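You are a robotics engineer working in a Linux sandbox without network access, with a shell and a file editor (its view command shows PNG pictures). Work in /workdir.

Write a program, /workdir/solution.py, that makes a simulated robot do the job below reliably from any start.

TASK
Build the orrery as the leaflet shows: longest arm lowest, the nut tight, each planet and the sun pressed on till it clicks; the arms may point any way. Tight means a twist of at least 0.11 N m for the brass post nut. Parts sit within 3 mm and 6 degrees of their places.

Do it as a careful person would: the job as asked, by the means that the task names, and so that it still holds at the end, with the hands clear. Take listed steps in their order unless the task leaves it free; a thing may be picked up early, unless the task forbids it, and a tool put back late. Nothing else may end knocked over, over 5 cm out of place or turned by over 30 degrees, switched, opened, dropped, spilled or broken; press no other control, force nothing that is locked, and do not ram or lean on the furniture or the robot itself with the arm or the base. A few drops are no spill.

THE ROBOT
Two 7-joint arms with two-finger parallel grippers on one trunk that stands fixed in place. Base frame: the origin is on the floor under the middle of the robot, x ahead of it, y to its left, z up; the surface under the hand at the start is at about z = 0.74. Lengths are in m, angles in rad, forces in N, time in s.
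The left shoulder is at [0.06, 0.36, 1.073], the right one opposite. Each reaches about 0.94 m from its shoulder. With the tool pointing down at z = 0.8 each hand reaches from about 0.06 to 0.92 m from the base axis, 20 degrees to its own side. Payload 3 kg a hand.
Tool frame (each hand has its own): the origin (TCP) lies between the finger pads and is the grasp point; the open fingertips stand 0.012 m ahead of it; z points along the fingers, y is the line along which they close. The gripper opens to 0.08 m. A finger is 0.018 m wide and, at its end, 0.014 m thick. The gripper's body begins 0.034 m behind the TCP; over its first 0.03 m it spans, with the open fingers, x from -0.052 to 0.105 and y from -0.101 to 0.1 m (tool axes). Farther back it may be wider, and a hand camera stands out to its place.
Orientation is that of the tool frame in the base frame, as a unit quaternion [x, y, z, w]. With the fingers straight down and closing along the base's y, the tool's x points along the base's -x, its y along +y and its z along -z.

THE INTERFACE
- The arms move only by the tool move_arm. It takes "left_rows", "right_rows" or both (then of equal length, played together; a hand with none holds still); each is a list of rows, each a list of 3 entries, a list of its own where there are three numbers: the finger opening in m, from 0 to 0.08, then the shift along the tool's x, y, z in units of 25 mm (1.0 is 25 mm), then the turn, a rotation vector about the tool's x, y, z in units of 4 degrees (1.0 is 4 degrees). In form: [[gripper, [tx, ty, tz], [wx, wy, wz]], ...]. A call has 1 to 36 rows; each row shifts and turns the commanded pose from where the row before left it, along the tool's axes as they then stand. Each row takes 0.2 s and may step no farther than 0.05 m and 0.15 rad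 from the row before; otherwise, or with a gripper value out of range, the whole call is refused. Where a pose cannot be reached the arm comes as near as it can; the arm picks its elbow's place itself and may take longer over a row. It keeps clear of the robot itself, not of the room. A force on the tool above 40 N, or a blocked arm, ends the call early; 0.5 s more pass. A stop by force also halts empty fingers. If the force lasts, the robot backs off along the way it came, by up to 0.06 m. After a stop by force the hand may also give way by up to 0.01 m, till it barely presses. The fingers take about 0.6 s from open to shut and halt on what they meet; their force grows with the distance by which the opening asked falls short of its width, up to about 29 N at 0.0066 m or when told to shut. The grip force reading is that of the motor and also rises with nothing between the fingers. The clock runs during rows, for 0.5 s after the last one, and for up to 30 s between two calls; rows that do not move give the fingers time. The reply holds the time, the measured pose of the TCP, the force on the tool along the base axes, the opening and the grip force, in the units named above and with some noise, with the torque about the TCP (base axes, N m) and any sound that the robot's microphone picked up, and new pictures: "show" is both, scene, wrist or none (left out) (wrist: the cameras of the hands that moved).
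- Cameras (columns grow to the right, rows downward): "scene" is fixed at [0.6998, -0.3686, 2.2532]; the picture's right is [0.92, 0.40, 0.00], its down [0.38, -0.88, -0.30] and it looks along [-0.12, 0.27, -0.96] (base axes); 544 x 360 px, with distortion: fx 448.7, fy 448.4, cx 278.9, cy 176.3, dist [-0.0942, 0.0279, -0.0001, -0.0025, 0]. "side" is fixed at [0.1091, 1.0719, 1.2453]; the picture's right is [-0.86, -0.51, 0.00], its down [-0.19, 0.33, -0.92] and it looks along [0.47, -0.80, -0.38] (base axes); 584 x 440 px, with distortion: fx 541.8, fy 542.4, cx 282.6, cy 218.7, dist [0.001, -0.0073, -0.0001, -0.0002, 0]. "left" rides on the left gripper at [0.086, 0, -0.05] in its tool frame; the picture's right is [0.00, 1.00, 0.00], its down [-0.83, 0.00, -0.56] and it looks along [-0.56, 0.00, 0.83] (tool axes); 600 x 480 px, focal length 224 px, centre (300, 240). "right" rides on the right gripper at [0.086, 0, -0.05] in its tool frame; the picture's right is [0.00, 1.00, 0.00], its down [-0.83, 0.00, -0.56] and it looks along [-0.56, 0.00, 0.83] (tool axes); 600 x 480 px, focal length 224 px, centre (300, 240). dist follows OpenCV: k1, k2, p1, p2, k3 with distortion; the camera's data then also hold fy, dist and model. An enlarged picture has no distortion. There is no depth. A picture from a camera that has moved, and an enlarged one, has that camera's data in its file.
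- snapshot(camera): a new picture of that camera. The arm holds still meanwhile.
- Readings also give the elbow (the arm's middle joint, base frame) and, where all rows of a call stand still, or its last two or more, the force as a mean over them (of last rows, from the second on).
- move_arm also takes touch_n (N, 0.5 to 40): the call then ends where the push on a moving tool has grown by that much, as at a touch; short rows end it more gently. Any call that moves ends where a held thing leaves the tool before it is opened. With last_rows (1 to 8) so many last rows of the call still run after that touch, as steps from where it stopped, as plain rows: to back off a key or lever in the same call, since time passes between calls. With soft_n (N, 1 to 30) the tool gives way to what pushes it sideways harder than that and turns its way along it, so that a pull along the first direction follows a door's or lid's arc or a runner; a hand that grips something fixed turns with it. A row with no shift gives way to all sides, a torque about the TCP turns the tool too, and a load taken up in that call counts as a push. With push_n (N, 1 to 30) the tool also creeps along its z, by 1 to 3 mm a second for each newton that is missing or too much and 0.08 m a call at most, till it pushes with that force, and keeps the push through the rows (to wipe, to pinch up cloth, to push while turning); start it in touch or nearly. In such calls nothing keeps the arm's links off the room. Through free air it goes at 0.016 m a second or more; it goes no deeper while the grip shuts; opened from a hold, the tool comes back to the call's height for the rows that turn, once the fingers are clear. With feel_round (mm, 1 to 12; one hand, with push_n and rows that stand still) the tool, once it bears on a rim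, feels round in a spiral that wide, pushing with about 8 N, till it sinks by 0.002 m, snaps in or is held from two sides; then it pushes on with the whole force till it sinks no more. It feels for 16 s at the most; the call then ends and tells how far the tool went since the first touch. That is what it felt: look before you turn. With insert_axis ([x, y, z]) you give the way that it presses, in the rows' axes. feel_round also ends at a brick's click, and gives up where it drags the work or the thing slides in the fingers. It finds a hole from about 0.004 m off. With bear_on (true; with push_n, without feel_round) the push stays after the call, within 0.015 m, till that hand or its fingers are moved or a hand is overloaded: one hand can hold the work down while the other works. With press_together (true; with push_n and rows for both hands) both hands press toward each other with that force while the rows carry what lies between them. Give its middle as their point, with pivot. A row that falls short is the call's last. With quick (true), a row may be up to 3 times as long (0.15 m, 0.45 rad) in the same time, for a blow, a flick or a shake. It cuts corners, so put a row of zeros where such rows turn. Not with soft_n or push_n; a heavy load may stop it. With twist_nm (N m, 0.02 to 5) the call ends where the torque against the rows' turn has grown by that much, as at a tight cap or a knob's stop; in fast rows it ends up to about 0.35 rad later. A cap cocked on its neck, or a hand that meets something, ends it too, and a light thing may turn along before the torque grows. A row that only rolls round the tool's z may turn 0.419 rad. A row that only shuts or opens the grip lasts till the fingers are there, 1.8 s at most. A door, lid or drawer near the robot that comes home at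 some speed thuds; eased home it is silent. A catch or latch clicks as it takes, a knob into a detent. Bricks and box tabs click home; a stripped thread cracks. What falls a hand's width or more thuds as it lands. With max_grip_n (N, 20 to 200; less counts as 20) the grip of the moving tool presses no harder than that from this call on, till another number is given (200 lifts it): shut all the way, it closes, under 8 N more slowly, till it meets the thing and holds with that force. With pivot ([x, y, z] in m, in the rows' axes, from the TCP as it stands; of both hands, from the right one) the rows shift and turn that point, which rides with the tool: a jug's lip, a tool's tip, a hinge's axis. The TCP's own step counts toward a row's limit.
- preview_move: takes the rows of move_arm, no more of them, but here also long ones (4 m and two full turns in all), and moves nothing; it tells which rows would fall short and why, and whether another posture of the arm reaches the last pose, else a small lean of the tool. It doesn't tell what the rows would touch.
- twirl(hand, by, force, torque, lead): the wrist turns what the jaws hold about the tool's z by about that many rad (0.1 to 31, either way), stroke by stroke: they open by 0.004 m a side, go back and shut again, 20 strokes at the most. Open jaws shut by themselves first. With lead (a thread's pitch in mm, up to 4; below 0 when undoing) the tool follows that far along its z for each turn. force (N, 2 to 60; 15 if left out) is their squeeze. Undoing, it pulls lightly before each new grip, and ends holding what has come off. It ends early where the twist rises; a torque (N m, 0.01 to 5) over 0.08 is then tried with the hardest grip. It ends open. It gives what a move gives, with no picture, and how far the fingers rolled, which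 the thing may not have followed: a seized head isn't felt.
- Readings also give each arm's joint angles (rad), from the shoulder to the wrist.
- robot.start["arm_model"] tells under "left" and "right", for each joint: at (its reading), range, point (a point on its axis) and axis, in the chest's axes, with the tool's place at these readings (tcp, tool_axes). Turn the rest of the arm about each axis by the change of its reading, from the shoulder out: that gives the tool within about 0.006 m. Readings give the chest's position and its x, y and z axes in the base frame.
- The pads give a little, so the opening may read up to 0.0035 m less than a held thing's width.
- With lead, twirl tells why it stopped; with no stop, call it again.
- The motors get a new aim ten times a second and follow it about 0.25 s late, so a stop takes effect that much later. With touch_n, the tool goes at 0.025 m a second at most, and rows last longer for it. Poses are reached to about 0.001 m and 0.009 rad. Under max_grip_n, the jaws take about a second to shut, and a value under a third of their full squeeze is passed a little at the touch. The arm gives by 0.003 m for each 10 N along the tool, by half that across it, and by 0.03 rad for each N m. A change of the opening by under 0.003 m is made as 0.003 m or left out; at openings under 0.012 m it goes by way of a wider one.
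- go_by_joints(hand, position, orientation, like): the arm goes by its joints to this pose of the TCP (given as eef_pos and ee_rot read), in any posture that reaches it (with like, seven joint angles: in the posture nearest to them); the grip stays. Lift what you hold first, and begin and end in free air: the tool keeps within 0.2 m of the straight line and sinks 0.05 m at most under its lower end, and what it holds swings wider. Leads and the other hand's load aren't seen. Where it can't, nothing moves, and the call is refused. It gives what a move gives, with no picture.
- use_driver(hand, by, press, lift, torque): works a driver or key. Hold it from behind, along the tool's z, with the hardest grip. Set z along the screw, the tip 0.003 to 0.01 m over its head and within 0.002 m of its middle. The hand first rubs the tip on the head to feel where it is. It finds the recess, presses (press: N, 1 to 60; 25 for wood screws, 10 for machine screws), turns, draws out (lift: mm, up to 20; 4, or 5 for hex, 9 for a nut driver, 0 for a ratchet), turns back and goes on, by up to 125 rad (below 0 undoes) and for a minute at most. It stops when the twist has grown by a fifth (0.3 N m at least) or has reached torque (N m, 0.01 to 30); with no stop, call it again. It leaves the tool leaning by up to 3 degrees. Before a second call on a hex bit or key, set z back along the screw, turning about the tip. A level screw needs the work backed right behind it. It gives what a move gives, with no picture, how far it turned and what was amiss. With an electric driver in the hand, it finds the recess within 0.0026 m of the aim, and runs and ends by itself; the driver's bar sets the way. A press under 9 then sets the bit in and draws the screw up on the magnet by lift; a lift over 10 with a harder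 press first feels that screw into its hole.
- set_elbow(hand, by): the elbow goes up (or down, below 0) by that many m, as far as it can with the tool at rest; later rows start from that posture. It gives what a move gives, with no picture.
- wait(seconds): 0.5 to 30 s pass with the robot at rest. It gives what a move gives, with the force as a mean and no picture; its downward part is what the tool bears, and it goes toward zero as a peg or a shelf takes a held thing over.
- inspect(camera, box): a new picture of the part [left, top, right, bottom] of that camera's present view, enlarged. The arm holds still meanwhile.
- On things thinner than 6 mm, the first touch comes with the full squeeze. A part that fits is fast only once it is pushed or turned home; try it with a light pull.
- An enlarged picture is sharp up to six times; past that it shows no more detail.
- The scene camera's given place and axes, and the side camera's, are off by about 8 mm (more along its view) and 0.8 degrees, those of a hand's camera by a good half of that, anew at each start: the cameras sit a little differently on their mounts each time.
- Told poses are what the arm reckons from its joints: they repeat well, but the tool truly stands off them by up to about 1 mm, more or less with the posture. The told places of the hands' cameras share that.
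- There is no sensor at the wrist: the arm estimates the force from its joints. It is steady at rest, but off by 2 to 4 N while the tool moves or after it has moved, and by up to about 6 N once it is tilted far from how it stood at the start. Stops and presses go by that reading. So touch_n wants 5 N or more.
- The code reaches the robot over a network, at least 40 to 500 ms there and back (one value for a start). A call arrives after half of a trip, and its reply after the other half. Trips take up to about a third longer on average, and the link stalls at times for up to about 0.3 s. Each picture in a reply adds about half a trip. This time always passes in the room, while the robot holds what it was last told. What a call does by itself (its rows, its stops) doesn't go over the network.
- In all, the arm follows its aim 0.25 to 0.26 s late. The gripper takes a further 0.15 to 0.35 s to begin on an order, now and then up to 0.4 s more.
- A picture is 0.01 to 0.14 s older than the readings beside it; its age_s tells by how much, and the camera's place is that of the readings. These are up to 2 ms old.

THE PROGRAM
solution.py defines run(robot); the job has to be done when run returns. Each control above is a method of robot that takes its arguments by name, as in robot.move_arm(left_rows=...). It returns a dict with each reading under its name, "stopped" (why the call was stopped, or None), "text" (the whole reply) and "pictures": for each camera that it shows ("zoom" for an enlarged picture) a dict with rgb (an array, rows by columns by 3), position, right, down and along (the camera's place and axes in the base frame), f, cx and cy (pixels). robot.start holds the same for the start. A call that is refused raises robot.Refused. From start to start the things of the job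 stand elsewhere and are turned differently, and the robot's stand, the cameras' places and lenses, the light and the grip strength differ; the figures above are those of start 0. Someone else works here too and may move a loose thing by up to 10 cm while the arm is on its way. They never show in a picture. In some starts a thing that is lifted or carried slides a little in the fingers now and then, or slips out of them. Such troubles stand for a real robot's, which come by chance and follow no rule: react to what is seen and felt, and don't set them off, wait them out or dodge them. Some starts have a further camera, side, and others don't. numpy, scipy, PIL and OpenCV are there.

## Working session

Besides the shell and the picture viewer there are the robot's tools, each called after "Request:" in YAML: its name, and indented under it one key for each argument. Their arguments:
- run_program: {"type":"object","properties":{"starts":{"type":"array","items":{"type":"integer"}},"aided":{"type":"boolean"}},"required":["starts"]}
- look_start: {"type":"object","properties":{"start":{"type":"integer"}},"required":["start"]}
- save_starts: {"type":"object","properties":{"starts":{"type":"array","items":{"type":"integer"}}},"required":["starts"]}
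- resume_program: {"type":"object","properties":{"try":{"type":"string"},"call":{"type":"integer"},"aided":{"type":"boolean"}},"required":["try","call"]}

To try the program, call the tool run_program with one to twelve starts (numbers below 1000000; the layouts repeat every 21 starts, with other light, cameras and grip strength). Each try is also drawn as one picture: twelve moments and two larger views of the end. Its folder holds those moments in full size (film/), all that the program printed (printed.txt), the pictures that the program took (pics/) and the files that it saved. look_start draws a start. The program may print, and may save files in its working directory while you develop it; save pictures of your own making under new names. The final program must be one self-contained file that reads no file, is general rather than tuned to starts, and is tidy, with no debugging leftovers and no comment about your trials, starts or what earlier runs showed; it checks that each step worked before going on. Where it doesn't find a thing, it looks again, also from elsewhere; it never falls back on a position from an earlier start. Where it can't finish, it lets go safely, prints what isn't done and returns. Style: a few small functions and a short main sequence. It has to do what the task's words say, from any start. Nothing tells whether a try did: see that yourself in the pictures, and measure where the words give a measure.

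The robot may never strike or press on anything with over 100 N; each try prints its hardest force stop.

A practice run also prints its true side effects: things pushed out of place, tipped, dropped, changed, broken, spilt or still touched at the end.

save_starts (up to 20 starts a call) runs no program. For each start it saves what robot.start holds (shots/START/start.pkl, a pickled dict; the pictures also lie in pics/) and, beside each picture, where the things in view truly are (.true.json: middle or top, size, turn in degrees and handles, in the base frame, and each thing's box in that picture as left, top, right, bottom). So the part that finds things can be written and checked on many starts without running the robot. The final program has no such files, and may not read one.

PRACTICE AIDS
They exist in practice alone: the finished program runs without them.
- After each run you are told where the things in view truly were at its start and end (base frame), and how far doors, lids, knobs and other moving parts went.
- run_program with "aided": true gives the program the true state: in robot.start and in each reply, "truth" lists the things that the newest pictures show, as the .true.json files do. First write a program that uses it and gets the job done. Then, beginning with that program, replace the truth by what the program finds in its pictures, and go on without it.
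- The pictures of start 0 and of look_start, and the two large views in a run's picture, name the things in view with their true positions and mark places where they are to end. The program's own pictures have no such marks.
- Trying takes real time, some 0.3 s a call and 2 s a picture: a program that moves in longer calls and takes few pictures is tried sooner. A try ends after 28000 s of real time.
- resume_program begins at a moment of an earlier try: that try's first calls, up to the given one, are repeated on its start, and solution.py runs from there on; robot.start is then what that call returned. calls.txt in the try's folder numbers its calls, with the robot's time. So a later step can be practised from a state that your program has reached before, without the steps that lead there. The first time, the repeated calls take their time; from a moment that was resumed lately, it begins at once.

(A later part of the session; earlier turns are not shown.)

```bash
cd /workdir && cat src/50_world.py
```

```text
# ---------------------------------------------------------------- what is where

@dataclass
class Joint:
    """What a part goes onto, its seat in that thing's frame, its own leading point and how deep that goes."""
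    base: Thing
    seat: np.ndarray
    tip: np.ndarray
    depth: float


class World:
    """The hands, and what is known of the room and the parts; until it is seen, the hands keep well off."""

    def __init__(self, robot):
        self.robot, self.parts, self.props = robot, make_parts(), make_props()
        self.hands = self.left, self.right = Hand(robot, "left", self), Hand(robot, "right", self)
        self.left.other, self.right.other = self.right, self.left
        self.stand, self.corner, self.anchor, self.skew = self.parts["stand"], None, None, np.zeros(3)
        self.room = make_room(0.28, place(self.right.pose)[1] - 0.105)
        self.unseen = [Thing("unseen", "unseen", [block([0.2, -1, 0], [2, 2, 0.90])], np.eye(4))]
        self.random, self.setbacks, self.told = np.random.default_rng(0), 0, ""

    def things(self):
        return [t for t in [self.room, *self.unseen, *self.props, *self.parts.values()] if t.pose is not None]

    def loose(self):
        return [self.parts[name] for name in ORDER if not self.parts[name].fitted]

    def covers(self, *shown):
        """The other parts, which may hide these in a picture; of the stand, only its post."""
        post = Thing("post", "stand", self.stand.solids[1:], self.stand.pose)
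        parts = [part for part in self.parts.values() if part.pose is not None and part not in shown]
        return [post if part is self.stand else part for part in parts]

    def floor(self, points):
        """The height of the table, a tray or the dial under these points."""
        heights, low = np.full(points.shape[:-1], TABLE_Z), points * [1, 1, 0] + (TABLE_Z + 0.004) * UP
        for thing in (t for t in self.things() if t.kind in ("tray", "stand")):
            heights[thing.solids[0].gap(carried(inv(thing.pose), low)) < 0] = TABLE_Z + 2 * thing.solids[0].half[2]
        return heights

    def note(self, trouble):
        print(f"Trying again: {trouble}.")
        self.setbacks += 1

    def jitter(self, count):
        """Chance costs that make a step's repeat differ from the attempt that failed."""
        return 0.6 * min(self.setbacks, 4) * self.random.random(count)

    def nearest_hands(self, point):
        return sorted(self.hands, key=lambda hand: norm(point - hand.linkage.points[0]))

    def joint(self, part):
        name = part.name.split()[0]
        if part.kind == "arm":
            height = COLLAR_HEIGHT + HUB_HEIGHT * list(PLANETS).index(name)
            return Joint(self.stand, pose(height * UP, spin(PLANETS[name][-1])), np.zeros(3), POST_HEIGHT - height)
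        if part.kind == "planet":
            arm, tip = self.parts[name + " arm"], -(part.solids[0].half[0] + PEG_LENGTH) * UP
            return Joint(arm, pose(socket_top(arm) - tip - PIN_LENGTH * UP), tip, PIN_LENGTH)
        if part.kind == "nut":
            return Joint(self.stand, pose(SHOULDER_HEIGHT * UP), np.zeros(3), POST_HEIGHT - SHOULDER_HEIGHT)
        if part.kind == "sun":
            return Joint(self.parts["nut"], pose((NUT_HEIGHT + SUN_FLAT) * UP), -SUN_FLAT * UP, NUT_PIN_HEIGHT - NUT_HEIGHT)
        return Joint(self.parts["saturn"], pose(0.001 * UP), np.zeros(3), 0.01)

    def seat(self, part):
        """The pose that a part has in the finished orrery, but for a turn about its own axis."""
        joint = self.joint(part)
        return joint.base.pose @ joint.seat

    def mouth(self, part):
        """The point at which a part first meets what it goes onto."""
        joint = self.joint(part)
        return carried(self.seat(part), joint.tip + joint.depth * UP)

    def planned(self, part):
        """The pose that a part is to have, once all below it is on."""
        return part.pose if part.fitted or part is self.stand else self.planned(self.joint(part).base) @ self.joint(part).seat

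    def ghosts(self, before=None):
        """The parts that are still to go on, up to a given one, in their places; the arms give or take a few degrees."""
        parts = [self.parts[name] for name in ORDER[:ORDER.index(before.name) if before else None]]
        return [part.at(self.planned(part) @ pose(np.zeros(3), spin(turned))) for part in parts if not part.fitted
                for turned in ((-4, 4) if part.kind == "arm" else (0,))]


def socket_top(arm):
    return arm.solids[-1].centre + SOCKET_HEIGHT / 2 * UP


def find_border(views, first, second, inward):
    """Of the lines on the table between these points, the one with the greatest rise in lightness inward."""
    lines, score = np.linspace(first, second, 60, axis=1), 0
    for view in views:
        inner, outer = view.pixel(lines + inward), view.pixel(lines - inward)
        rise = (sample(view.tone, inner) - sample(view.tone, outer)).sum(-1)
        score += np.median(rise * view.inside(inner) * view.inside(outer), axis=1)
    return lines[cv2.blur(score[:, None], (1, 5)).argmax(), 0]


def measure_room(world, views):
    """Finds the table's front edge and the wall beside it."""
    steps = np.arange(0, 0.4, 0.002)[:, None]
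    starts = [0.2, -0.4, TABLE_Z] + steps * [1, 0, 0]
    front = find_border(views, starts, starts + [0, 0.8, 0], np.array([0.005, 0, 0]))[0]
    starts = [front + 0.03, -0.8, TABLE_Z] + steps * [0, 1, 0]
    wall = find_border(views[1:], starts, starts + [0.45, 0, 0], np.array([0, -0.008, 0]))[1] + 0.012
    world.corner, world.room = np.array([front, wall, TABLE_Z]), make_room(front, wall)


def find_cast(world, view):
    """Takes the camera's colour cast from the bare table."""
    pixels = view.pixel(world.corner + np.column_stack(grid(np.arange(0.02, 0.35, 0.01), np.arange(0.05, 1.2, 0.01), [0])))
    shades = sample(view.shades, pixels[view.inside(pixels)])[:, :2]
    view.hand.cast = np.median(shades[norm(shades - [-0.06, 0.03], axis=1) < 0.15], 0)


def look_at(world, point, span, elevation=90, distance=0.41, **wishes):
    """A picture of the point, by the nearer hand if it is free and can take it, else by the other."""
    for hand in world.nearest_hands(point):
        if not hand.held:
            with suppress(NoWay):
                if norm(place(hand.other.pose)[:2] - point[:2]) < 0.3:
                    hand.other.park()
                hand.face(point, elevation, distance, **wishes)
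                return hand.look(point, span)
    raise NoWay(f"no camera gets a view of {np.round(point, 3)}")


def survey(world, span):
    """Pictures from above that cover the table's working part."""
    views, across = [], np.arange(1.16, 0.1, -0.45 * span)
    for k, y in enumerate(across):
        for x in np.arange(0.28 * span, 0.56, 0.66 * span)[::(-1) ** k]:
            with suppress(NoWay):
                views.append(look_at(world, world.corner + [x, y, 0], span))
    return views


def find_props(world, views):
    """Finds the trays, the leaflet and the cloth, each in its part of the table."""
    ranges = [([0.1, 0.8], [0.35, 1.2]), ([0.1, 0.15], [0.35, 0.55]), ([0.25, 0.45], [0.55, 0.9]), ([0.05, 1.2], [0.4, 1.55])]
    for thing, (low, high) in zip(world.props, ranges):
        thing.pose = search_prop(thing, views, world.corner[:2] + low, world.corner[:2] + high)
    if any(thing.pose is None for thing in world.props[:3]):
        raise Failed("the trays and the leaflet are not all in view")


def find_stand(world, views):
    """Finds the stand near the point that one of the pictures was taken of; tells whether it is there."""
    found = [(*find_dial(view, view.point * [1, 1, 0] + (TABLE_Z + DIAL_HEIGHT) * UP, 0.16), view) for view in views]
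    dial, match, view = max(found, key=lambda each: each[1])
    if match > 0.5:
        world.stand.pose = pose(view.on_level(view.pixel(dial), TABLE_Z + DIAL_HEIGHT) - DIAL_HEIGHT * UP)
    return match > 0.5


def find_parts(world, views, parts):
    """Looks for these parts afresh all over the table, the large ones first."""
    for part in parts:
        part.pose = None
    for part in sorted(parts, key=lambda p: -norm(p.bounds.half) if p.kind != "nut" else -0.026):
        T, mark = search(world, part, views, world.corner + [-0.03, 0.01, 0], world.corner + [0.68, 1.35, 0])
        part.pose = T if mark > LIKELY else None


def take_stock(world):
    """Measures the room, sets the cameras right and finds all that lies on the table."""
    for hand in world.hands:
        hand.travel(hand.home)
    first = [hand.look(place(hand.pose), 1.0) for hand in world.hands]
    measure_room(world, first)
    world.unseen.append(Thing("unseen", "unseen", [block([world.corner[0] + 0.43, -1, 0], [2, 2, 1.02])], np.eye(4)))
    for view in first:
        find_cast(world, view)
    views = survey(world, 0.44 - 0.06 * world.setbacks)
    find_props(world, views)
    if not find_stand(world, views):
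        raise Failed("the stand is not in view")
    for hand in world.hands:
        calibrate(hand, world.stand)
    for view in first + views:
        view.remount(view.hand.mount)
    measure_room(world, first)
    find_props(world, views)
    world.unseen = []
    find_parts(world, views, world.loose())


def two_looks(world, point, span, *elevations):
    """Close pictures of a point from two sides, or from one where there is no second."""
    views = [look_at(world, point, span, elevations[0], 0.17 + 0.4 * span)]
    with suppress(NoWay):
        views.append(look_at(world, point, span, elevations[1], 0.17 + 0.4 * span, unlike=views[0].eye))
    return views


def look_closely(world, part):
    """Measures a loose part, and takes the wall to be no nearer than that; tells whether it is about where it was."""
    views = two_looks(world, carried(part.pose, part.bounds.centre), 2 * norm(part.bounds.half) + 0.06, 45, 60)
    anchor = carried(part.pose, part.solids[0].centre)
    T, mark = search(world, part, views, anchor - 0.022, anchor + 0.022)
    if part.kind == "planet" and mark > LIKELY:
        T, mark = find_peg(part.at(T), views, world.covers(part), held=False)
    if mark > SURE:
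        part.pose = pose(place(T), axes(part.pose)) if part.kind == "sun" else T
        world.room = make_room(world.corner[0], min(world.corner[1], (beads_at(T, part.beads) @ [0, 1, 0, -1]).min()))
    return mark > SURE


def find(world, part):
    """Finds a loose part: where it was last, round about there, all over the table, and at last with all the others."""
    last = None if part.pose is None else place(part.pose)
    if last is not None and look_closely(world, part):
        return
    for span in (None, 0.44, 0.26)[last is None:]:
        part.pose, part.shunned = None, []
        if span:
            views = survey(world, span)
        else:
            spot = np.append(last[:2], TABLE_Z)
            views = [look_at(world, spot, 0.5)]
            views.append(look_at(world, spot, 0.5, 60, unlike=views[0].eye))
        for _ in range(3):
            find_parts(world, views, world.loose() if span == 0.26 else [part])
            if part.pose is None:
                break
            if look_closely(world, part):
                return
            part.shunned.append(carried(part.pose, part.solids[0].centre))
    part.pose, part.shunned = None, []
    raise Missing(f"the {part.name} is nowhere to be seen")


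def measure_arm(world, arm, views, most):
    """Measures how an arm on the post points and droops; it may have swivelled by at most so many degrees."""
    planet, turns, fits = world.parts[arm.name.split()[0]], np.arange(-most, most, 0.5), []
    on_top = [replace(planet.solids[0], centre=place(world.joint(planet).seat))] if planet.clicked or planet.fitted else []
    whole, seeds = Thing(arm.name, "arm", arm.solids + on_top), pose(place(world.seat(arm)), spin(turns) @ axes(arm.pose))
    evidence, others = Evidence(whole, views), world.covers(arm, planet)
    scores = evidence.score(seeds)
    for k in {scores.argmax(), (scores - abs(turns) / 80).argmax()}:
        T, mark = polish(Patch(whole.at(seeds[k]), np.zeros(3), spread=(0.3, 0.3, 0.3, 0.7, 1, 2)), views, evidence, others, 0.005)
        fits.append((mark - 0.1 * min(abs(turns[k]) / 20, 1), T))
    mark, arm.pose = max(fits, key=lambda fit: fit[0])


def review(world):
    """Measures from above where the stand is now and how the arms on it point; till then the hands keep well over it."""
    world.unseen = [Thing("unseen", "unseen", [drum(-1, 0.17, 0.33)], world.stand.pose)]
    try:
        for elevation in (90, 70, 60):
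            view = look_at(world, carried(world.stand.pose, 0.1 * UP), 0.54, elevation, 0.3)
            if find_stand(world, [view]):
                break
        else:
            raise Missing("the stand is nowhere to be seen")
    finally:
        world.unseen = []
    for part in (world.parts[name] for name in ORDER if world.parts[name].fitted):
        if part.kind == "arm":
            measure_arm(world, part, [view], 180)
        else:
            part.pose = world.seat(part)
```

```bash
cd /workdir && cat src/60_planning.py
```

```text
# ---------------------------------------------------------------- planning

def handle(part):
    """Where the fingers take a part, in its own frame, and how wide it is there."""
    if part.kind == "arm":
        return part.solids[-1].centre, 2 * part.solids[-1].half[0]
    return 0.021 * UP * (part.kind == "nut"), 2 * part.bounds.half[0]


def handles(part):
    """The handle, then the other places at which a nut or an arm can be taken; each with whether that is end to end."""
    point, width = handle(part)
    others = [(height * UP, width, False) for height in (0.011, 0.03, 0.002) if part.kind == "nut"]
    if part.kind == "arm":
        others = [(point - down * UP, 0.006, False) for down in np.arange(0.018, point[2] - 0.014, 0.014)]
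        others.append((part.solids[0].centre, HUB_HEIGHT, True))
    return [(point, width, False), *others]


def pinched(part, poses, opening):
    """How wide the part is in the path of the closing fingers, in each of the tool's poses."""
    beads = part.beads[norm(carried(part.pose, part.beads[:, :3]) - place(poses[0]), axis=1) < 0.05]
    x, y, z, r = np.moveaxis(beads_at(inv(poses) @ part.pose, beads), -1, 0)
    met = (abs(x) < 0.009 + 0.7 * r) & (z < 0.0116 + 0.7 * r) & (abs(y) - r < opening / 2)
    return 2 * ((abs(y) + r) * met).max(-1)


def grips(world, part, point, width, endwise, opening, fine):
    """Tool poses in which the fingers can close on that point of the part without scraping the floor, and their costs."""
    centre, bar, pole = carried(part.pose, point), part.pose[:3, 0], axis(part.pose)
    yaws, pitches, rolls = grid(np.arange(0, 360, 5 if fine else 15), np.arange(-63, 46, 9) if fine else np.arange(-33, 34, 11),
                                [0, -9, 9] if fine and part.kind in ("planet", "sun") else [0])
    R = tool(yaws + heading(pole if abs(pole[2]) < 0.7 else bar), pitches) @ spin(rolls, [1, 0, 0])
    if part.kind not in ("planet", "sun"):
        along = (R[..., 1] @ pole)[:, None] * pole
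        square = unit(along if endwise else R[..., 1] - along)
        R = (swing(R[..., 1], square) @ R)[angle(R[..., 1], square) < 14.5]
    k, aside = grid(np.arange(len(R)), np.linspace(-0.006, 0.006, 7) if fine else [0])
    R, centres = R[k], centre + aside[:, None] * R[k, :, 0]
    across = np.linspace(width / 2, opening / 2 + 0.016, 4)
    tips = carried(pose(centres, R), np.column_stack(grid([-0.009, 0.009], [*across, *-across], [0.0116])))
    lift = np.maximum((world.floor(tips) + 0.0013 - tips[..., 2]).max(1), 0.0025)
    poses = pose(centres + lift[:, None] * UP, R)
    (x, y, z), (beside, _, ahead) = (pole @ R).T, carried(inv(poses), centre).T
    costs = abs(np.degrees(np.arctan2(-x, -z)) - LEANS[part.kind]) / 20 + 6 * abs(y) + lift / 0.005 + abs(aside) / 0.002
    if part.kind == "arm":
        costs += (90 - abs(90 - angle(R[..., 1], bar))) / 15
    good = np.flatnonzero((abs(beside) < 0.007) & (ahead < 0.0105))
    good = good[pinched(part, poses[good], opening) < width + 0.002] if len(good) else good
    return poses[good], costs[good] + 300 * norm(point - handle(part)[0])


def way_out(world, part):
    """The shortest slide that takes the part from under the arms on the post, nil as a rule; None if there is none."""
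    others = [thing for thing in world.things() if thing is not part]
    arms, rises = [t for t in others if t.kind == "arm" and t.fitted], np.arange(0.008, 0.13, 0.005)[:, None] * UP
    lengths, ways = grid([0.02, 0.04, 0.06, 0.09, 0.13], YAWS)
    for slide in [np.zeros(3), *lengths[:, None] * toward(ways)]:
        if gaps_at(shifted(part.pose, slide + rises), part.beads, arms).min() > 0.002 + 0.004 * slide.any():
            along = shifted(part.pose, np.linspace(0 * slide, slide, 26) + SKIM * UP)
            if not slide.any() or gaps_at(along, part.beads, others).min() > 0.0005:
                return slide
    return None


def picks(world, part, things, fine=False):
    """The ways to pick the part up from among the things, as hand, pose and opening; the best first."""
    found, others, slide = [], [thing for thing in things if thing is not part], way_out(world, part)
    if slide is None:
        return []
    for grip, (spare, penalty) in product(handles(part)[:None if fine else 1], [(0.016, 0), (0.009, 2)][fine:]):
        opening = grip[1] + spare
        poses, costs = grips(world, part, *grip, opening, fine)
        margin = gaps_at(shifted(poses, 0.005 * UP), gripper(round(1000 * opening)).beads, others, 0.006)
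        costs = costs + penalty + (0.006 - margin) / 0.001 + world.jitter(len(costs))
        best = np.argsort(np.where(margin > 0, costs, np.inf))[:min(400, (margin > 0).sum())]
        for rank, hand in enumerate(world.nearest_hands(place(part.pose)) if len(best) else []):
            gaps = hand.check_way(poses[best], HOVER * UP, opening, things + hand.other.parked, 0.0003)[1]
            for start, way in ((SKIM * UP, slide), (SKIM * UP + slide, HOVER * UP)) * int(slide.any()):
                gaps = np.minimum(gaps, hand.check_way(shifted(poses[best], start), way, opening, others, 0.0003)[1])
            found += [(costs[k] + 0.3 * rank, hand, poses[k], opening) for k in best[gaps > 0.0003]]
    return [choice[1:] for choice in sorted(found, key=lambda choice: choice[0])]


def choose_pick(world, part, plans):
    """The best way to pick the part up that lets the first plan work, or else the next; None if there is none."""
    for fine in (False, True):
        choices = picks(world, part, world.things(), fine)
        for plan in plans:
            tried = set()
            for hand, T, opening in choices:
                grasp = inv(T) @ part.pose
                sort = hand, *np.round(6 * axes(grasp)[:, 0 if part.kind == "arm" else 2]), round(6 * grasp[0, 2])
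                if sort not in tried and len(tried) < 24 and plan(world, hand, part, grasp):
                    return hand, T, opening
                tried.add(sort)
    return None


def strokes(world, part, way):
    """The ways in which shut fingers can push the part that way, as hand, first pose and last pose; the best first."""
    others, middle = [thing for thing in world.things() if thing is not part], carried(part.pose, part.solids[0].centre)
    turned, pitches, lows, back = grid(YAWS[::3], [-58, -44, -22, 0, 22, 44], [0.002, 0.011, 0.024], [0.016, 0.024, 0.034])
    R = tool(heading(way) + turned, pitches)
    heights = TABLE_Z + lows + abs(R[:, 2]) @ [0.009, 0, 0.0116]
    middles = pose(middle * [1, 1, 0] + heights[:, None] * UP, R)
    starts = shifted(middles, -(part.solids[0].half[0] + back)[:, None] * unit(way))
    ends = shifted(middles, way - (part.solids[0].half[0] + 0.012) * unit(way))
    found = []
    for hand in world.hands:
        gaps = np.minimum(hand.check_way(starts, HOVER * UP, 0, world.things() + hand.other.parked, 0.001)[1],
                          hand.check_way(ends, place(starts) - place(ends), 0, others, 0.001)[1])
        good = (gaps > 0.001) & (gaps_at(middles, gripper(0).beads, [part]) < -0.002)
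        costs = 100 * lows + abs(pitches) / 40 + angle(R[..., 1], way) % 90 / 45 + 0.002 / np.maximum(gaps, 1e-4)
        found += [(costs[k] + world.jitter(1)[0], hand, starts[k], ends[k]) for k in np.flatnonzero(good)]
    return [stroke[1:] for stroke in sorted(found, key=lambda stroke: stroke[0])]


def plan_nudge(world, part):
    """The stroke that pushes the part to where there are the most ways to pick it up; None if there is none."""
    others, options = [thing for thing in world.things() if thing is not part], []
    fixed = [thing for thing in others if thing.fitted or thing.name not in ORDER]
    for way in toward(YAWS[::2] + 15 * (world.setbacks % 2)):
        path = shifted(part.pose, np.arange(0.005, 0.036, 0.005)[:, None] * way + 0.003 * UP)
        free = np.cumprod((gaps_at(path, part.beads, fixed) > -0.002) & (place(path)[:, 0] > world.corner[0] + 0.03)).sum()
        for stroke in strokes(world, part, 0.005 * free * way)[:1] if free > 2 else []:
            options.append((len(picks(world, part.at(path[free - 1]), others)) + 3 * world.random.random(), stroke))
    return max(options, key=lambda option: option[0])[1] if options else None


def seatings(world, hand, part, grasp, things):
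    """Tool poses that put the part on its seat, with their postures and costs."""
    turns = np.array([0, 5, -5, 10, -10, 18, -18]) if part.kind == "arm" else YAWS
    seats, opening = world.seat(part) @ pose(np.zeros(3), spin(turns)), handle(part)[1] + RELEASE
    goals, joint = seats @ inv(grasp), world.joint(part)
    way = (joint.depth + 0.025) * UP
    q, gaps = hand.check_way(goals, way, opening, things, 0.0015)
    gaps = np.minimum(gaps, hand.check_way(goals, -RETREAT * axis(goals), opening, things, 0.0015)[1])
    if part.kind == "arm":
        bar = part.beads[part.beads[:, 0] > 0.03]
        for rise in np.linspace(0.003 * UP, way, 12):
            gaps = np.minimum(gaps, gaps_at(shifted(seats, rise), bar, things))
    eyes, others = carried(goals, CAMERA_AT) + joint.depth * UP, [thing for thing in things if thing is not joint.base]
    hidden = sum(~in_sight(eyes, world.mouth(part) + aside, others) for aside in 0.008 * toward(YAWS[::4]))
    costs = 0.01 / np.maximum(gaps, 1e-4) + abs(turns) / 3 * (part.kind == "arm") + 0.5 * hidden + world.jitter(len(gaps))
    return goals[gaps > 0.0015], q[gaps > 0.0015], costs[gaps > 0.0015]


def holds(world, helper, arm, things):
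    """Tool poses in which the helper can take the arm by its rod, with their postures and costs; the best first."""
    yaws, pitches, depths = grid(YAWS, [-100, -90, -82, 35, 45], [0.024, 0.032])
    poses = pose(carried(arm.pose, socket_top(arm) - depths[:, None] * UP), swing(UP, axis(arm.pose)) @ tool(yaws, pitches))
    q, gaps = helper.check_way(poses, -RETREAT * axis(poses), ROD_OPENING, things, 0.002)
    others = [thing for thing in things if thing is not arm]
    margin = gaps_at(poses, gripper(round(1000 * ROD_OPENING)).beads, others)
    costs = 0.01 / np.maximum(np.minimum(margin, 3 * gaps), 1e-4) + 0.5 * (pitches > 0) + world.jitter(len(gaps))
    order = [k for k in np.argsort(costs) if gaps[k] > 0.002]
    return list(zip(poses[order], q[order], costs[order]))


def watchpoints(world, hand, part, goal, besides):
    """Where the other hand can watch from, among these things, while the part comes down till the tool is at the goal."""
    way = shifted(goal, np.array([[0], [world.joint(part).depth + LEAD_IN]]) * UP)
    bodies = [thing for q in hand.linkage.solve(way)[0] for thing in hand.body(q, handle(part)[1] + RELEASE)]
    return hand.other.viewpoints(world.mouth(part), 25, 0.2, besides + bodies, unlike=carried(goal, CAMERA_AT))


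def plan_watched(world, hand, part, grasp):
    """The tool's best pose with the part on its seat that both hands' cameras can watch, and no hold; else None."""
    things = [thing for thing in world.things() if thing is not part]
    tip = carried(inv(pose(CAMERA_AT, CAMERA_AXES)) @ grasp, world.joint(part).tip)
    if (abs(tip[:2]) > tip[2] * np.array([1.27, 0.95])).any():
        return None
    goals, q, costs = seatings(world, hand, part, grasp, things)
    for goal in goals[np.argsort(costs + abs(q - hand.joints).max(1) / 4)[:6]]:
        lifted = part.at(shifted(goal, (world.joint(part).depth + LEAD_IN) * UP) @ grasp)
        for _ in watchpoints(world, hand, part, goal, things + [lifted]):
            return goal, None
    return None


def plan_steadied(world, hand, part, grasp):
    """The best pair of a planet's seating and the other hand's hold on its arm, both cameras seeing the socket; else None."""
    things, width, plans = [thing for thing in world.things() if thing is not part], handle(part)[1], []
    goals, _, costs = seatings(world, hand, part, grasp, things)
    mouth, eyes = world.mouth(part) + 0.004 * UP, carried(goals, CAMERA_AT) + 0.011 * UP
    for hold, posture, cost in holds(world, hand.other, world.joint(part).base, things)[:30] if len(goals) else []:
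        helper, (eye, near) = hand.other.body(posture, ROD_OPENING), carried(hold, [CAMERA_AT - RETREAT * UP, CAMERA_AT])
        helper.append(helper[1].at(hold @ pose(-RETREAT * UP)))
        gaps = hand.check_way(goals, 0.035 * UP, width + RELEASE, helper, 0.005)[1]
        for k in np.flatnonzero(gaps > 0.005):
            over, apart = shifted(goals[k], 0.011 * UP), abs(90 - angle(eye - mouth, eyes[k] - mouth))
            both = [*things, helper[-1], gripper(round(1000 * width)).at(over), part.at(shifted(world.seat(part), 0.011 * UP))]
            *seen, seen_near = in_sight(np.array([eye, eyes[k], near]), mouth, both, 0.004)
            if apart < 55 and all(seen):
                plans.append((cost + costs[k] + 0.02 / gaps[k] + (apart / 35) ** 2 - 2 * seen_near, goals[k], hold))
        if len(plans) > 20:
            break
    return min(plans, key=lambda plan: plan[0])[1:] if plans else None


def fit_plans(part, attempt):
    """How the part may be put on: a planet with its arm steadied, later also without, the sooner the shorter that is."""
    if part.kind != "planet":
        return [plan_watched]
    return [plan_steadied] + [plan_watched] * (attempt >= (1 if PLANETS[part.name][1] < 0.1 else 4))


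def free_spots(world, part):
    """Level places, within both hands' reach if may be, that lie far from all else and from the orrery to be."""
    spots = world.corner + np.column_stack(grid(np.arange(0.07, 0.37, 0.03), np.arange(0.2, 1.15, 0.03), [0]))
    spots[:, 2] = world.floor(spots)
    level = (world.floor(spots[:, None] + 0.035 * toward(YAWS)) == spots[:, 2:]).all(1)
    things = [t for t in world.things() + world.ghosts() if t is not part and t.kind not in ("room", "tray")]
    things += [Thing("posts", "tray", tray.solids[1:], tray.pose) for tray in world.props[:2]]
    columns = spots[:, None] + np.arange(0.01, 0.17, 0.02)[:, None] * UP
    room = clearance(np.concatenate([columns, 0 * columns[..., :1]], 2), things, 0.12)
    costs = 0.2 / np.maximum(room, 1e-3) + 4 * np.maximum(abs(spots[:, 1]) - 0.2, 0) + world.jitter(len(room))
    return spots[level][np.argsort(costs[level])[:14]]


def plan_rest(world, hand, part, grasp):
    """A tool pose that sets the part down on a free spot, as upright as it can rest; None if there is none."""
    pitches, opening = np.arange(-75, 61, 1.5), handle(part)[1] + RELEASE
    leans, load = pose(np.zeros(3), tool(0 * pitches, pitches)), beads_at(grasp, part.beads)
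    part_low, hand_low = ((beads_at(leans, beads) @ [0, 0, 1, -1]).min(1) for beads in (load, gripper(round(1000 * opening)).beads))
    height = np.maximum(0.0005 - part_low, 0.0025 - hand_low)
    ups, resting = axes(leans @ grasp)[:, 2, None], np.array([R[2] for R, _ in rests(part)])
    tilts = angle(resting, UP)
    off = angle(ups, resting) if part.kind == "arm" else abs(angle(ups, UP) - tilts)
    topples = (off > 4 + tilts / 8) & (part.kind == "arm")
    costs = (off + 0.3 * tilts + 500 * topples).min(1) + 1000 * (height + part_low > 0.005)
    things = [thing for thing in world.things() if thing is not part]
    spots = free_spots(world, part)
    for k in np.argsort(costs)[:24:4]:
        spot, yaws = grid(np.arange(len(spots)), YAWS)
        goals = pose(spots[spot] + height[k] * UP, tool(yaws, pitches[k] + 0 * yaws))
        q, gaps = hand.check_way(goals, HOVER * UP, opening, things + hand.other.parked, 0.0005)
        gaps = np.minimum(gaps, hand.check(shifted(goals, -RETREAT * axis(goals)), opening, things)[1])
        beads = beads_at(goals, load)
        level = np.ptp(world.floor(beads[..., :3]), axis=1) == 0
        clear = clearance(beads + [0, 0, 0.008, 0], things + world.ghosts(), 0.008) > 0.006
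        good = np.flatnonzero((gaps > 0.0005) & level & clear)
        if len(good) and costs[k] < 500:
            return goals[good[(spot / 3 + abs(q - hand.joints).max(1))[good].argmin()]], None
    return None
```

```bash
cd /workdir && cat src/70_steps.py src/90_main.py
```

```text
# ---------------------------------------------------------------- taking and setting down

def pick(world, hand, part, goal, opening):
    """Comes down over the part, takes it, draws it from under the arms if need be, and lifts it."""
    width, slide = pinched(part, goal[None], opening)[0], way_out(world, part)
    hand.other.park()
    hand.grip(opening)
    hand.travel(shifted(goal, HOVER * UP))
    hand.move(goal, touch_n=9)
    if place(hand.pose)[2] < place(goal)[2] + 0.003:
        hand.grip(0)
    if not max(width - 0.007, 0.002) < hand.width < width + 0.004:
        hand.grip(opening)
        hand.move(shifted(goal, HOVER * UP))
        raise Failed(f"the fingers did not get the {part.name}")
    grasp = inv(hand.pose) @ part.pose
    hand.held, hand.grasp, part.clicked = part, shifted(grasp, -place(inv(hand.pose) @ goal) * [0, 1, 0]), False
    on_post = norm(place(part.pose)[:2] - place(world.stand.pose)[:2]) < 0.008
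    rise = max(HOVER, on_post * (TABLE_Z + POST_HEIGHT + 0.01 - place(part.pose)[2]))
    for step in [SKIM * UP, slide] * int(slide.any()) + [rise * UP]:
        if hand.move(shifted(hand.aim, step), touch_n=12):
            hand.move(shifted(hand.aim, (place(goal) - place(hand.aim)) * UP), touch_n=9)
            hand.let_go()
            raise Failed(f"the {part.name} is caught")


def nudge(world, part):
    """Pushes a part on the table a little way into the open, with shut fingers."""
    plan = place(part.pose)[2] < TABLE_Z + 0.04 and plan_nudge(world, part)
    if not plan:
        raise NoWay(f"no hand gets at the {part.name}")
    hand, start, end = plan
    hand.other.park()
    hand.grip(0)
    hand.travel(shifted(start, HOVER * UP))
    if not hand.move(start, touch_n=9):
        hand.move(end, 0.015, touch_n=9)
        hand.move(start, 0.04)
    hand.move(shifted(start, HOVER * UP))
    part.pose = shifted(part.pose, 0.015 * unit(place(end) - place(start)))


def fetch(world, part, plans):
    """Finds the part and picks it up so that one of the plans works; gives the hand."""
    for _ in range(4):
        find(world, part)
        choice = choose_pick(world, part, plans)
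        if choice:
            pick(world, choice[0], part, *choice[1:])
            return choice[0]
        nudge(world, part)
    raise NoWay(f"no hand can pick up the {part.name}")


def lay_down(world, hand):
    """Sets the held part down on a free spot."""
    hand.other.park()
    plan = plan_rest(world, hand, hand.held, hand.grasp)
    if not plan:
        raise NoWay(f"there is no place to set the {hand.held.name} down")
    hand.travel(shifted(plan[0], HOVER * UP))
    hand.move(plan[0], touch_n=9)
    hand.let_go()


def clear_site(world):
    """Moves aside the loose parts that the parts to come would shut in or knock against."""
    for part in (world.parts[name] for name in ORDER):
        ghosts, built = world.ghosts(part), [thing for thing in world.things() if thing.fitted or thing.name not in ORDER]
        if part.fitted or part.pose is None or not ghosts:
            continue
        gap = gaps_at(shifted(part.pose, np.arange(0, 0.13, 0.005)[:, None] * UP), part.beads, ghosts, 0.12).min()
        if gap < 0.008 or gap < 0.12 and not picks(world, part, built + ghosts):
            with suppress(NoWay):
                lay_down(world, fetch(world, part, [plan_rest]))
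                find(world, part)


# ---------------------------------------------------------------- putting together

def show_hole(world, hand):
    """Looks at the held sun from three sides till its hole is seen; if it is not, it lies under a finger."""
    sun = hand.held
    for yaw, pitch in ((0, None), (90, -90), (-90, 0)):
        if pitch is not None:
            x, y, z, turned = grid([0.2, 0.12], [0.2, 0.1, 0.3], [0.2, 0.25, 0.3], [0, 15, -15])
            poses = pose(np.column_stack([world.corner[0] + x, hand.sign * y, TABLE_Z + z]), tool(hand.sign * yaw + turned, pitch + 0 * z))
            hand.other.park()
            hand.travel_to_one(hand.roomy(poses))
            hand.other.face(place(sun.pose), 10, 0.17, yaw=90 * hand.sign)
        T = find_hole(sun, (hand if pitch is None else hand.other).look(place(sun.pose), 0.08))
        if T is not None:
            hand.grasp = pose(place(hand.grasp), axes(inv(hand.pose) @ T))
            return
    hand.grasp = pose(place(hand.grasp), spin(90, [1, 0, 0]))


def find_held(part, views, others):
    """The held part's pose: about as it was thought to be, unless one turned in the fingers fits clearly better."""
    if part.kind == "planet":
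        midway = shifted(part.pose, -place(inv(views[0].tool) @ part.pose)[1] * views[0].tool[:3, 1])
        return find_peg(part.at(midway), views, others, held=True)[0]
    grip, evidence = handle(part)[0], Evidence(part, views, others)
    swings = [spin(np.arange(-180, 180, 6) * (part.kind != "sun"), views[0].tool[:3, 1])]
    swings += [spin(np.arange(-15, 15, 0.7), part.pose[:3, 1])] * (part.kind == "arm")
    seeds = [pose(carried(part.pose, grip) - R @ axes(part.pose) @ grip, R @ axes(part.pose)) for R in swings]
    fits = []
    for T, bonus in ((part.pose, 0.05), (best_fit(part, views, evidence, [part.pose[None], *seeds], grip, others)[0], 0)):
        T = locate(Patch(part.at(T), np.zeros(3), spread=(2, 2, 2)), views, others, 2)
        T, mark = polish(Patch(part.at(T), grip), views, evidence, others, 0.001)
        fits.append((mark + bonus, T))
    return max(fits, key=lambda fit: fit[0])[1]


def find_both(world, part, base, views, others):
    """Finds the held part and what it goes onto, making the cameras agree on the clearer one; gives the latter's match."""
    if base.thing is not world.stand:
        match = register(base, views, others + [part], world.anchor)
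        part.pose = find_held(part, views, others + [base.thing])
        return match
    part.pose = find_held(part, views, others + [base.thing])
    register(Patch(part, np.zeros(3), 0.05, (2, 2, 2, 0.5, 0.5, 0.5)), views, others + [base.thing], part.pose)
    base.thing.pose = locate(replace(base, thing=base.thing.at(world.anchor)), views, others + [part], 1)
    return refine([base], views, others + [part], 0.0005)[1]


def watch(world, hand, afresh=False):
    """Measures the held part and what it goes onto with both hands' cameras, afresh or from what they last showed."""
    part, joint, doubt = hand.held, world.joint(hand.held), 1 if afresh else 0.4
    mouth = carried(joint.seat, joint.tip + joint.depth * UP)
    middle = (carried(joint.base.pose, mouth) + carried(part.pose, joint.tip)) / 2
    views = [eye.look(middle, 0.045 + max(2 * handle(part)[1], 0.03)) for eye in (hand, hand.other)]
    part.pose, others, told = views[0].tool @ hand.grasp, world.covers(part, joint.base), views[1].eye
    spread = [2, 2, 2, 2, 2, 0.1] if part.kind in ("planet", "ring") else [2.5, 2.5, 1.8, 0.1, 0.1, 0.1]
    base, held = Patch(joint.base, mouth, 0.06, doubt * np.array(spread)), Patch(part, handle(part)[0], spread=[2 * doubt ** 2] * 6)
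    if not afresh:
        views[1].eye = told + world.skew
        joint.base.pose = locate(base, views, others + [part])
    elif find_both(world, part, base, views, others) < 0.3:
        raise Failed(f"the {joint.base.name} is not where it was")
    for slack in (0.001, 0.0005):
        (part.pose, joint.base.pose), match = refine([held, base], views, others + [part, joint.base], slack, 0.001 * doubt ** 2)
    hand.grasp, world.skew = inv(views[0].tool) @ part.pose, views[1].eye - told
    if match < 0.35:
        raise Failed(f"the {part.name} cannot be made out in the fingers")


def offset(world, part):
    """The part's seat, turned as the part is; how far its leading point is from its place, and how far it leans."""
    seat, tip = world.seat(part), world.joint(part).tip
    seat = pose(place(seat), swing(axis(part.pose), axis(seat)) @ axes(part.pose))
    return seat, carried(inv(seat), carried(part.pose, tip)) - tip, angle(axis(part.pose), axis(seat))


def line_up(world, hand, bias=np.zeros(3)):
    """Brings the held part to just over what it goes onto; gives the tool's pose with the part on its seat.

    It comes from above and from one side each time, so that the joints' friction always acts alike."""
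    part, depth = hand.held, world.joint(hand.held).depth
    aside = 0.002 * unit(np.cross(place(hand.pose) - hand.linkage.points[0], UP))
    for k in range(8):
        seat, miss, lean = offset(world, part)
        if norm((miss - bias)[:2]) < 0.0003 + 0.00006 * k and lean < 2 + 0.3 * k and miss[2] < depth + 0.005:
            return shifted(hand.aim, -miss[2] * axis(seat))
        aim = bias + 0.35 * (miss - bias) * [1, 1, 0] * (k > 0 and norm((miss - bias)[:2]) < 0.0012)
        high, low = (seat @ pose(aim + (depth + gap) * UP) @ inv(part.pose) @ hand.aim for gap in (0.011, 0.0022))
        things = [thing for thing in hand.obstacles() if thing is not world.joint(part).base]
        if lean > 25 or hand.check(np.array([high, low]), hand.width, things)[1].min() < -0.002:
            raise NoWay(f"the {part.name} has turned too far in the fingers")
        hand.move(shifted(high, aside), 0.04)
        hand.move(low, 0.012)
        watch(world, hand, afresh=k == 4)
    raise Failed(f"the {part.name} cannot be lined up")


def lower(world, hand, height):
    """Lowers the held part to that height over its seat and sees that it got there; gives the tool's pose on the seat."""
    part = hand.held
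    for bias in np.array([[0.5, 0, 0], [1, 0, 0], [0.3, 0.6, 0], [0.3, -0.6, 0]]) / 1000:
        home = line_up(world, hand, bias * (part.kind == "arm"))
        over, goal = hand.aim, shifted(home, height * UP)
        hand.move(goal, 0.015, touch_n=9)
        watch(world, hand, afresh=True)
        if abs(offset(world, part)[1][2] - height) < 0.003 and place(hand.pose)[2] < place(goal)[2] + 0.002:
            return home
        hand.move(shifted(over, 0.006 * UP), 0.03)
        watch(world, hand, afresh=True)
    raise Failed(f"the {part.name} does not slide on")


def slide_on(world, hand):
    """Slides an arm down the post, first past the shoulder below the thread, where its hub may catch."""
    home = lower(world, hand, world.joint(hand.held).depth - (POST_HEIGHT - SHOULDER_HEIGHT) - 0.008)
    hand.move(shifted(home, -0.008 * socket_top(hand.held)[0] * UP), touch_n=10)


def set_on(world, hand):
    """Lowers the nut onto the start of the thread, or the ring to just over Saturn's flange."""
    lower(world, hand, 0.008 if hand.held.kind == "nut" else 0.001)


def press_on(world, hand):
    """Presses the sun or a planet on till it clicks, giving way to the side; harder after each setback."""
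    part, home = hand.held, line_up(world, hand)
    up, rest, world.told = axis(world.seat(part)), hand.force, ""
    most = min((20 if part.kind == "planet" else 27) + 5 * world.setbacks, 32)
    for height in np.arange(world.joint(part).depth, -0.02, -0.0015):
        hand.move(shifted(home, height * up), 0.012)
        part.clicked, push = "snap" in world.told, (hand.force - rest) @ up
        if part.clicked:
            return hand.move(home, 0.02)
        if push > most:
            break
        home = shifted(home, 0.0001 * (hand.force - rest - push * up) * (push > 4))
    raise Failed(f"the {part.name} did not click")


def face_rod(world, helper, arm, hold):
    """Brings the helper's open fingers before the arm's rod; gives the pose in which they are round it."""
    within = inv(arm.pose) @ hold
    helper.grip(ROD_OPENING)
    helper.travel(shifted(hold, -RETREAT * axis(hold)))
    measure_arm(world, arm, [helper.look(carried(arm.pose, socket_top(arm) - 0.03 * UP), 0.13)], 12)
    return arm.pose @ within


def steady(world, hand, hold):
    """Lines the planet up, then has the other hand take its arm by the rod, so that it cannot give way."""
    helper = hand.other
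    line_up(world, hand)
    for back in (0.02, 0):
        helper.move(shifted(hold, -back * axis(hold)), 0.03)
    helper.grip(0)
    if not 0.002 < helper.width < 0.012:
        raise Failed(f"the fingers did not get the {hand.held.name} arm")
    watch(world, hand)


def put_on(world, hand, goal, hold):
    """Carries the held part to the orrery and puts it on, while the other hand watches or steadies the arm."""
    part, joint, helper = hand.held, world.joint(hand.held), hand.other
    above = shifted(goal, (joint.depth + LEAD_IN) * UP)
    if hold is None:
        helper.park()
        hand.travel(above)
        helper.travel_to_one(watchpoints(world, hand, part, goal, world.things()))
    else:
        hand.park()
        hold = face_rod(world, helper, joint.base, hold)
        hand.travel(above)
    try:
        world.anchor = joint.base.pose
        watch(world, hand, afresh=True)
        if hold is not None:
            steady(world, hand, hold)
        {"arm": slide_on, "nut": set_on, "ring": set_on}.get(part.kind, press_on)(world, hand)
        hand.let_go()
    except Failed:
        hand.move(shifted(hand.aim, (place(above) - place(hand.aim))[2] * UP), 0.03)
        raise
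    finally:
        if hold is not None and norm(place(helper.aim) - place(hold)) < 0.03:
            helper.let_go()


def tighten(world, nut):
    """Takes the nut from straight above and turns it down till it is tight."""
    point = carried(nut.pose, (NUT_HEIGHT - 0.002) * UP)
    poses, opening = pose(point, tool(YAWS)), handle(nut)[1] + 0.008
    options = [(gap + 0.001 * world.jitter(1)[0] - 0.002 * abs(q[6]), hand, T) for hand in world.hands
               for T, q, gap in zip(poses, *hand.check_way(poses, HOVER * UP, opening, world.things(), 0.001)) if gap > 0.001]
    if not options:
        raise NoWay("no hand gets at the nut")
    _, hand, goal = max(options, key=lambda option: option[0])
    hand.other.park()
    hand.grip(opening)
    hand.travel(shifted(goal, 0.035 * UP))
    (nut.pose,), _ = refine([Patch(nut, NUT_HEIGHT * UP, spread=(2, 2, 0.1, 0.5, 0.5, 0.1))], [hand.look(point, 0.08)], world.covers(nut), 0.003)
    goal = pose(carried(nut.pose, (NUT_HEIGHT - 0.002) * UP), axes(goal))
    hand.move(shifted(goal, 0.02 * UP), 0.04)
    hand.move(goal, 0.015, touch_n=9)
    tight = 0
    for _ in range(6):
        if tight < 2:
            world.told = ""
            hand.call("twirl", hand=hand.side, by=20, force=20, torque=TORQUE, lead=1.5)
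            tight += "rose to the torque" in world.told
    hand.aim = hand.pose
    hand.grip(opening)
    hand.move(shifted(hand.aim, HOVER * UP), 0.05)
    if tight < 2:
        raise Failed("the nut did not come tight")


def height_over_seat(world, part):
    """Looks from two sides how high the part stands over its seat; infinite where it is not there or not in line."""
    joint = world.joint(part)
    views = two_looks(world, carried(world.seat(part), part.bounds.centre), 2 * norm(part.bounds.half) + 0.06, 25, 35)
    others = world.covers(part, joint.base)
    if part.kind in ("planet", "ring"):
        base = Patch(joint.base, place(joint.seat), 0.06, (2, 2, 2, 2, 2, 0.1))
        joint.base.pose = locate(base, views, others + [part.at(world.seat(part))])
        (joint.base.pose,), _ = refine([base], views, others + [part.at(world.seat(part))], 0.0005)
    turns = spin(np.arange(-45, 46, 1.5)) @ spin(2, [0, 1, 0]) if part.kind == "arm" else np.eye(3)[None]
    rises = np.arange(0, joint.depth + 0.002, 0.002)[:, None, None] * UP
    seeds, evidence = world.seat(part) @ pose(rises, turns).reshape(-1, 4, 4), Evidence(part, views)
    count = 1 if part.kind == "planet" else None
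    patch = Patch(part.at(seeds[evidence.score(seeds, count).argmax()]), np.zeros(3), spread=(1.5, 1.5, 2, 2, 2, 2))
    patch.thing.pose = locate(patch, views, others + [joint.base])
    for slack in (0.003 * (part.kind == "arm"), 0):
        (patch.thing.pose,), match = refine([patch], views, others + [joint.base], slack)
    mark = 0.5 * match + 0.7 * evidence.score(patch.thing.pose[None], count)[0] + 0.2 * part.clicked
    if mark < LIKELY:
        return np.inf
    part.pose = patch.thing.pose
    _, miss, lean = offset(world, part)
    return miss[2] if part.clicked or norm(miss[:2]) < 0.004 and lean < (5 if part.kind == "ring" else 10) else np.inf


def seated(world, part):
    """Looks whether a part that was let go at the orrery is in its place; the nut is turned tight first."""
    if part.pose is None or norm(place(part.pose) - place(world.seat(part))) > 0.15 or place(part.pose)[2] < TABLE_Z + 0.03:
        return False
    review(world)
    height = height_over_seat(world, part)
    if height == np.inf and part.clicked:
        world.note(f"the {part.name} has clicked but is not seen in its place")
        review(world)
        height = height_over_seat(world, part)
    if part.kind == "nut" and height < 0.0105:
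        tighten(world, part)
        review(world)
        if not 0.002 > height_over_seat(world, part):
            raise Failed("the nut is not down on the post")
        return True
    return height < (0.0035 if part.kind == "arm" or part.clicked else 0.0022 if part.kind == "ring" else 0.001)


# ---------------------------------------------------------------- the job

def mount(world, hand, plans):
    """Puts the held part on, or sets it down where the next go has a better chance."""
    for _ in range(3):
        if hand.held.kind == "sun":
            show_hole(world, hand)
        plan = next(filter(None, (plan(world, hand, hand.held, hand.grasp) for plan in plans)), None)
        if not plan:
            break
        try:
            return put_on(world, hand, *plan)
        except Failed as trouble:
            if not hand.held:
                raise
            world.note(trouble)
            review(world)
    lay_down(world, hand)


def build(world, part):
    """Goes at a part till it is seen to sit on its seat."""
    world.setbacks = misses = 0
    for attempt in range(14):
        world.setbacks, plans = max(world.setbacks, attempt - 2), fit_plans(part, attempt)
        try:
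            hand = next((hand for hand in world.hands if hand.held), None)
            if hand and hand.held is not part:
                lay_down(world, hand)
            elif hand:
                mount(world, hand, plans)
            elif seated(world, part):
                part.fitted = True
                return
            else:
                if part.kind == "arm":
                    clear_site(world)
                mount(world, fetch(world, part, plans + [plan_rest]), plans)
        except Failed as trouble:
            misses += isinstance(trouble, Missing)
            if misses > 2:
                raise
            world.note(trouble)
    raise Failed(f"the {part.name} would not go on")


def withdraw(world):
    """Sets down what is still held and takes both hands clear."""
    for hand in world.hands:
        with suppress(Failed):
            if hand.held:
                lay_down(world, hand)
        with suppress(Failed):
            hand.park()


def prepare(world):
    """Takes stock, from other viewpoints again where something was not seen."""
    for _ in range(2):
        try:
            return take_stock(world)
        except Failed as trouble:
            world.note(trouble)
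    take_stock(world)


def run(robot):
    world = World(robot)
    try:
        prepare(world)
        for name in ORDER:
            build(world, world.parts[name])
        print("The orrery is built.")
    except Exception as trouble:
        print(f"Stopped: {trouble}. Not done: {', '.join(name for name in ORDER if not world.parts[name].fitted)}.")
    withdraw(world)
```

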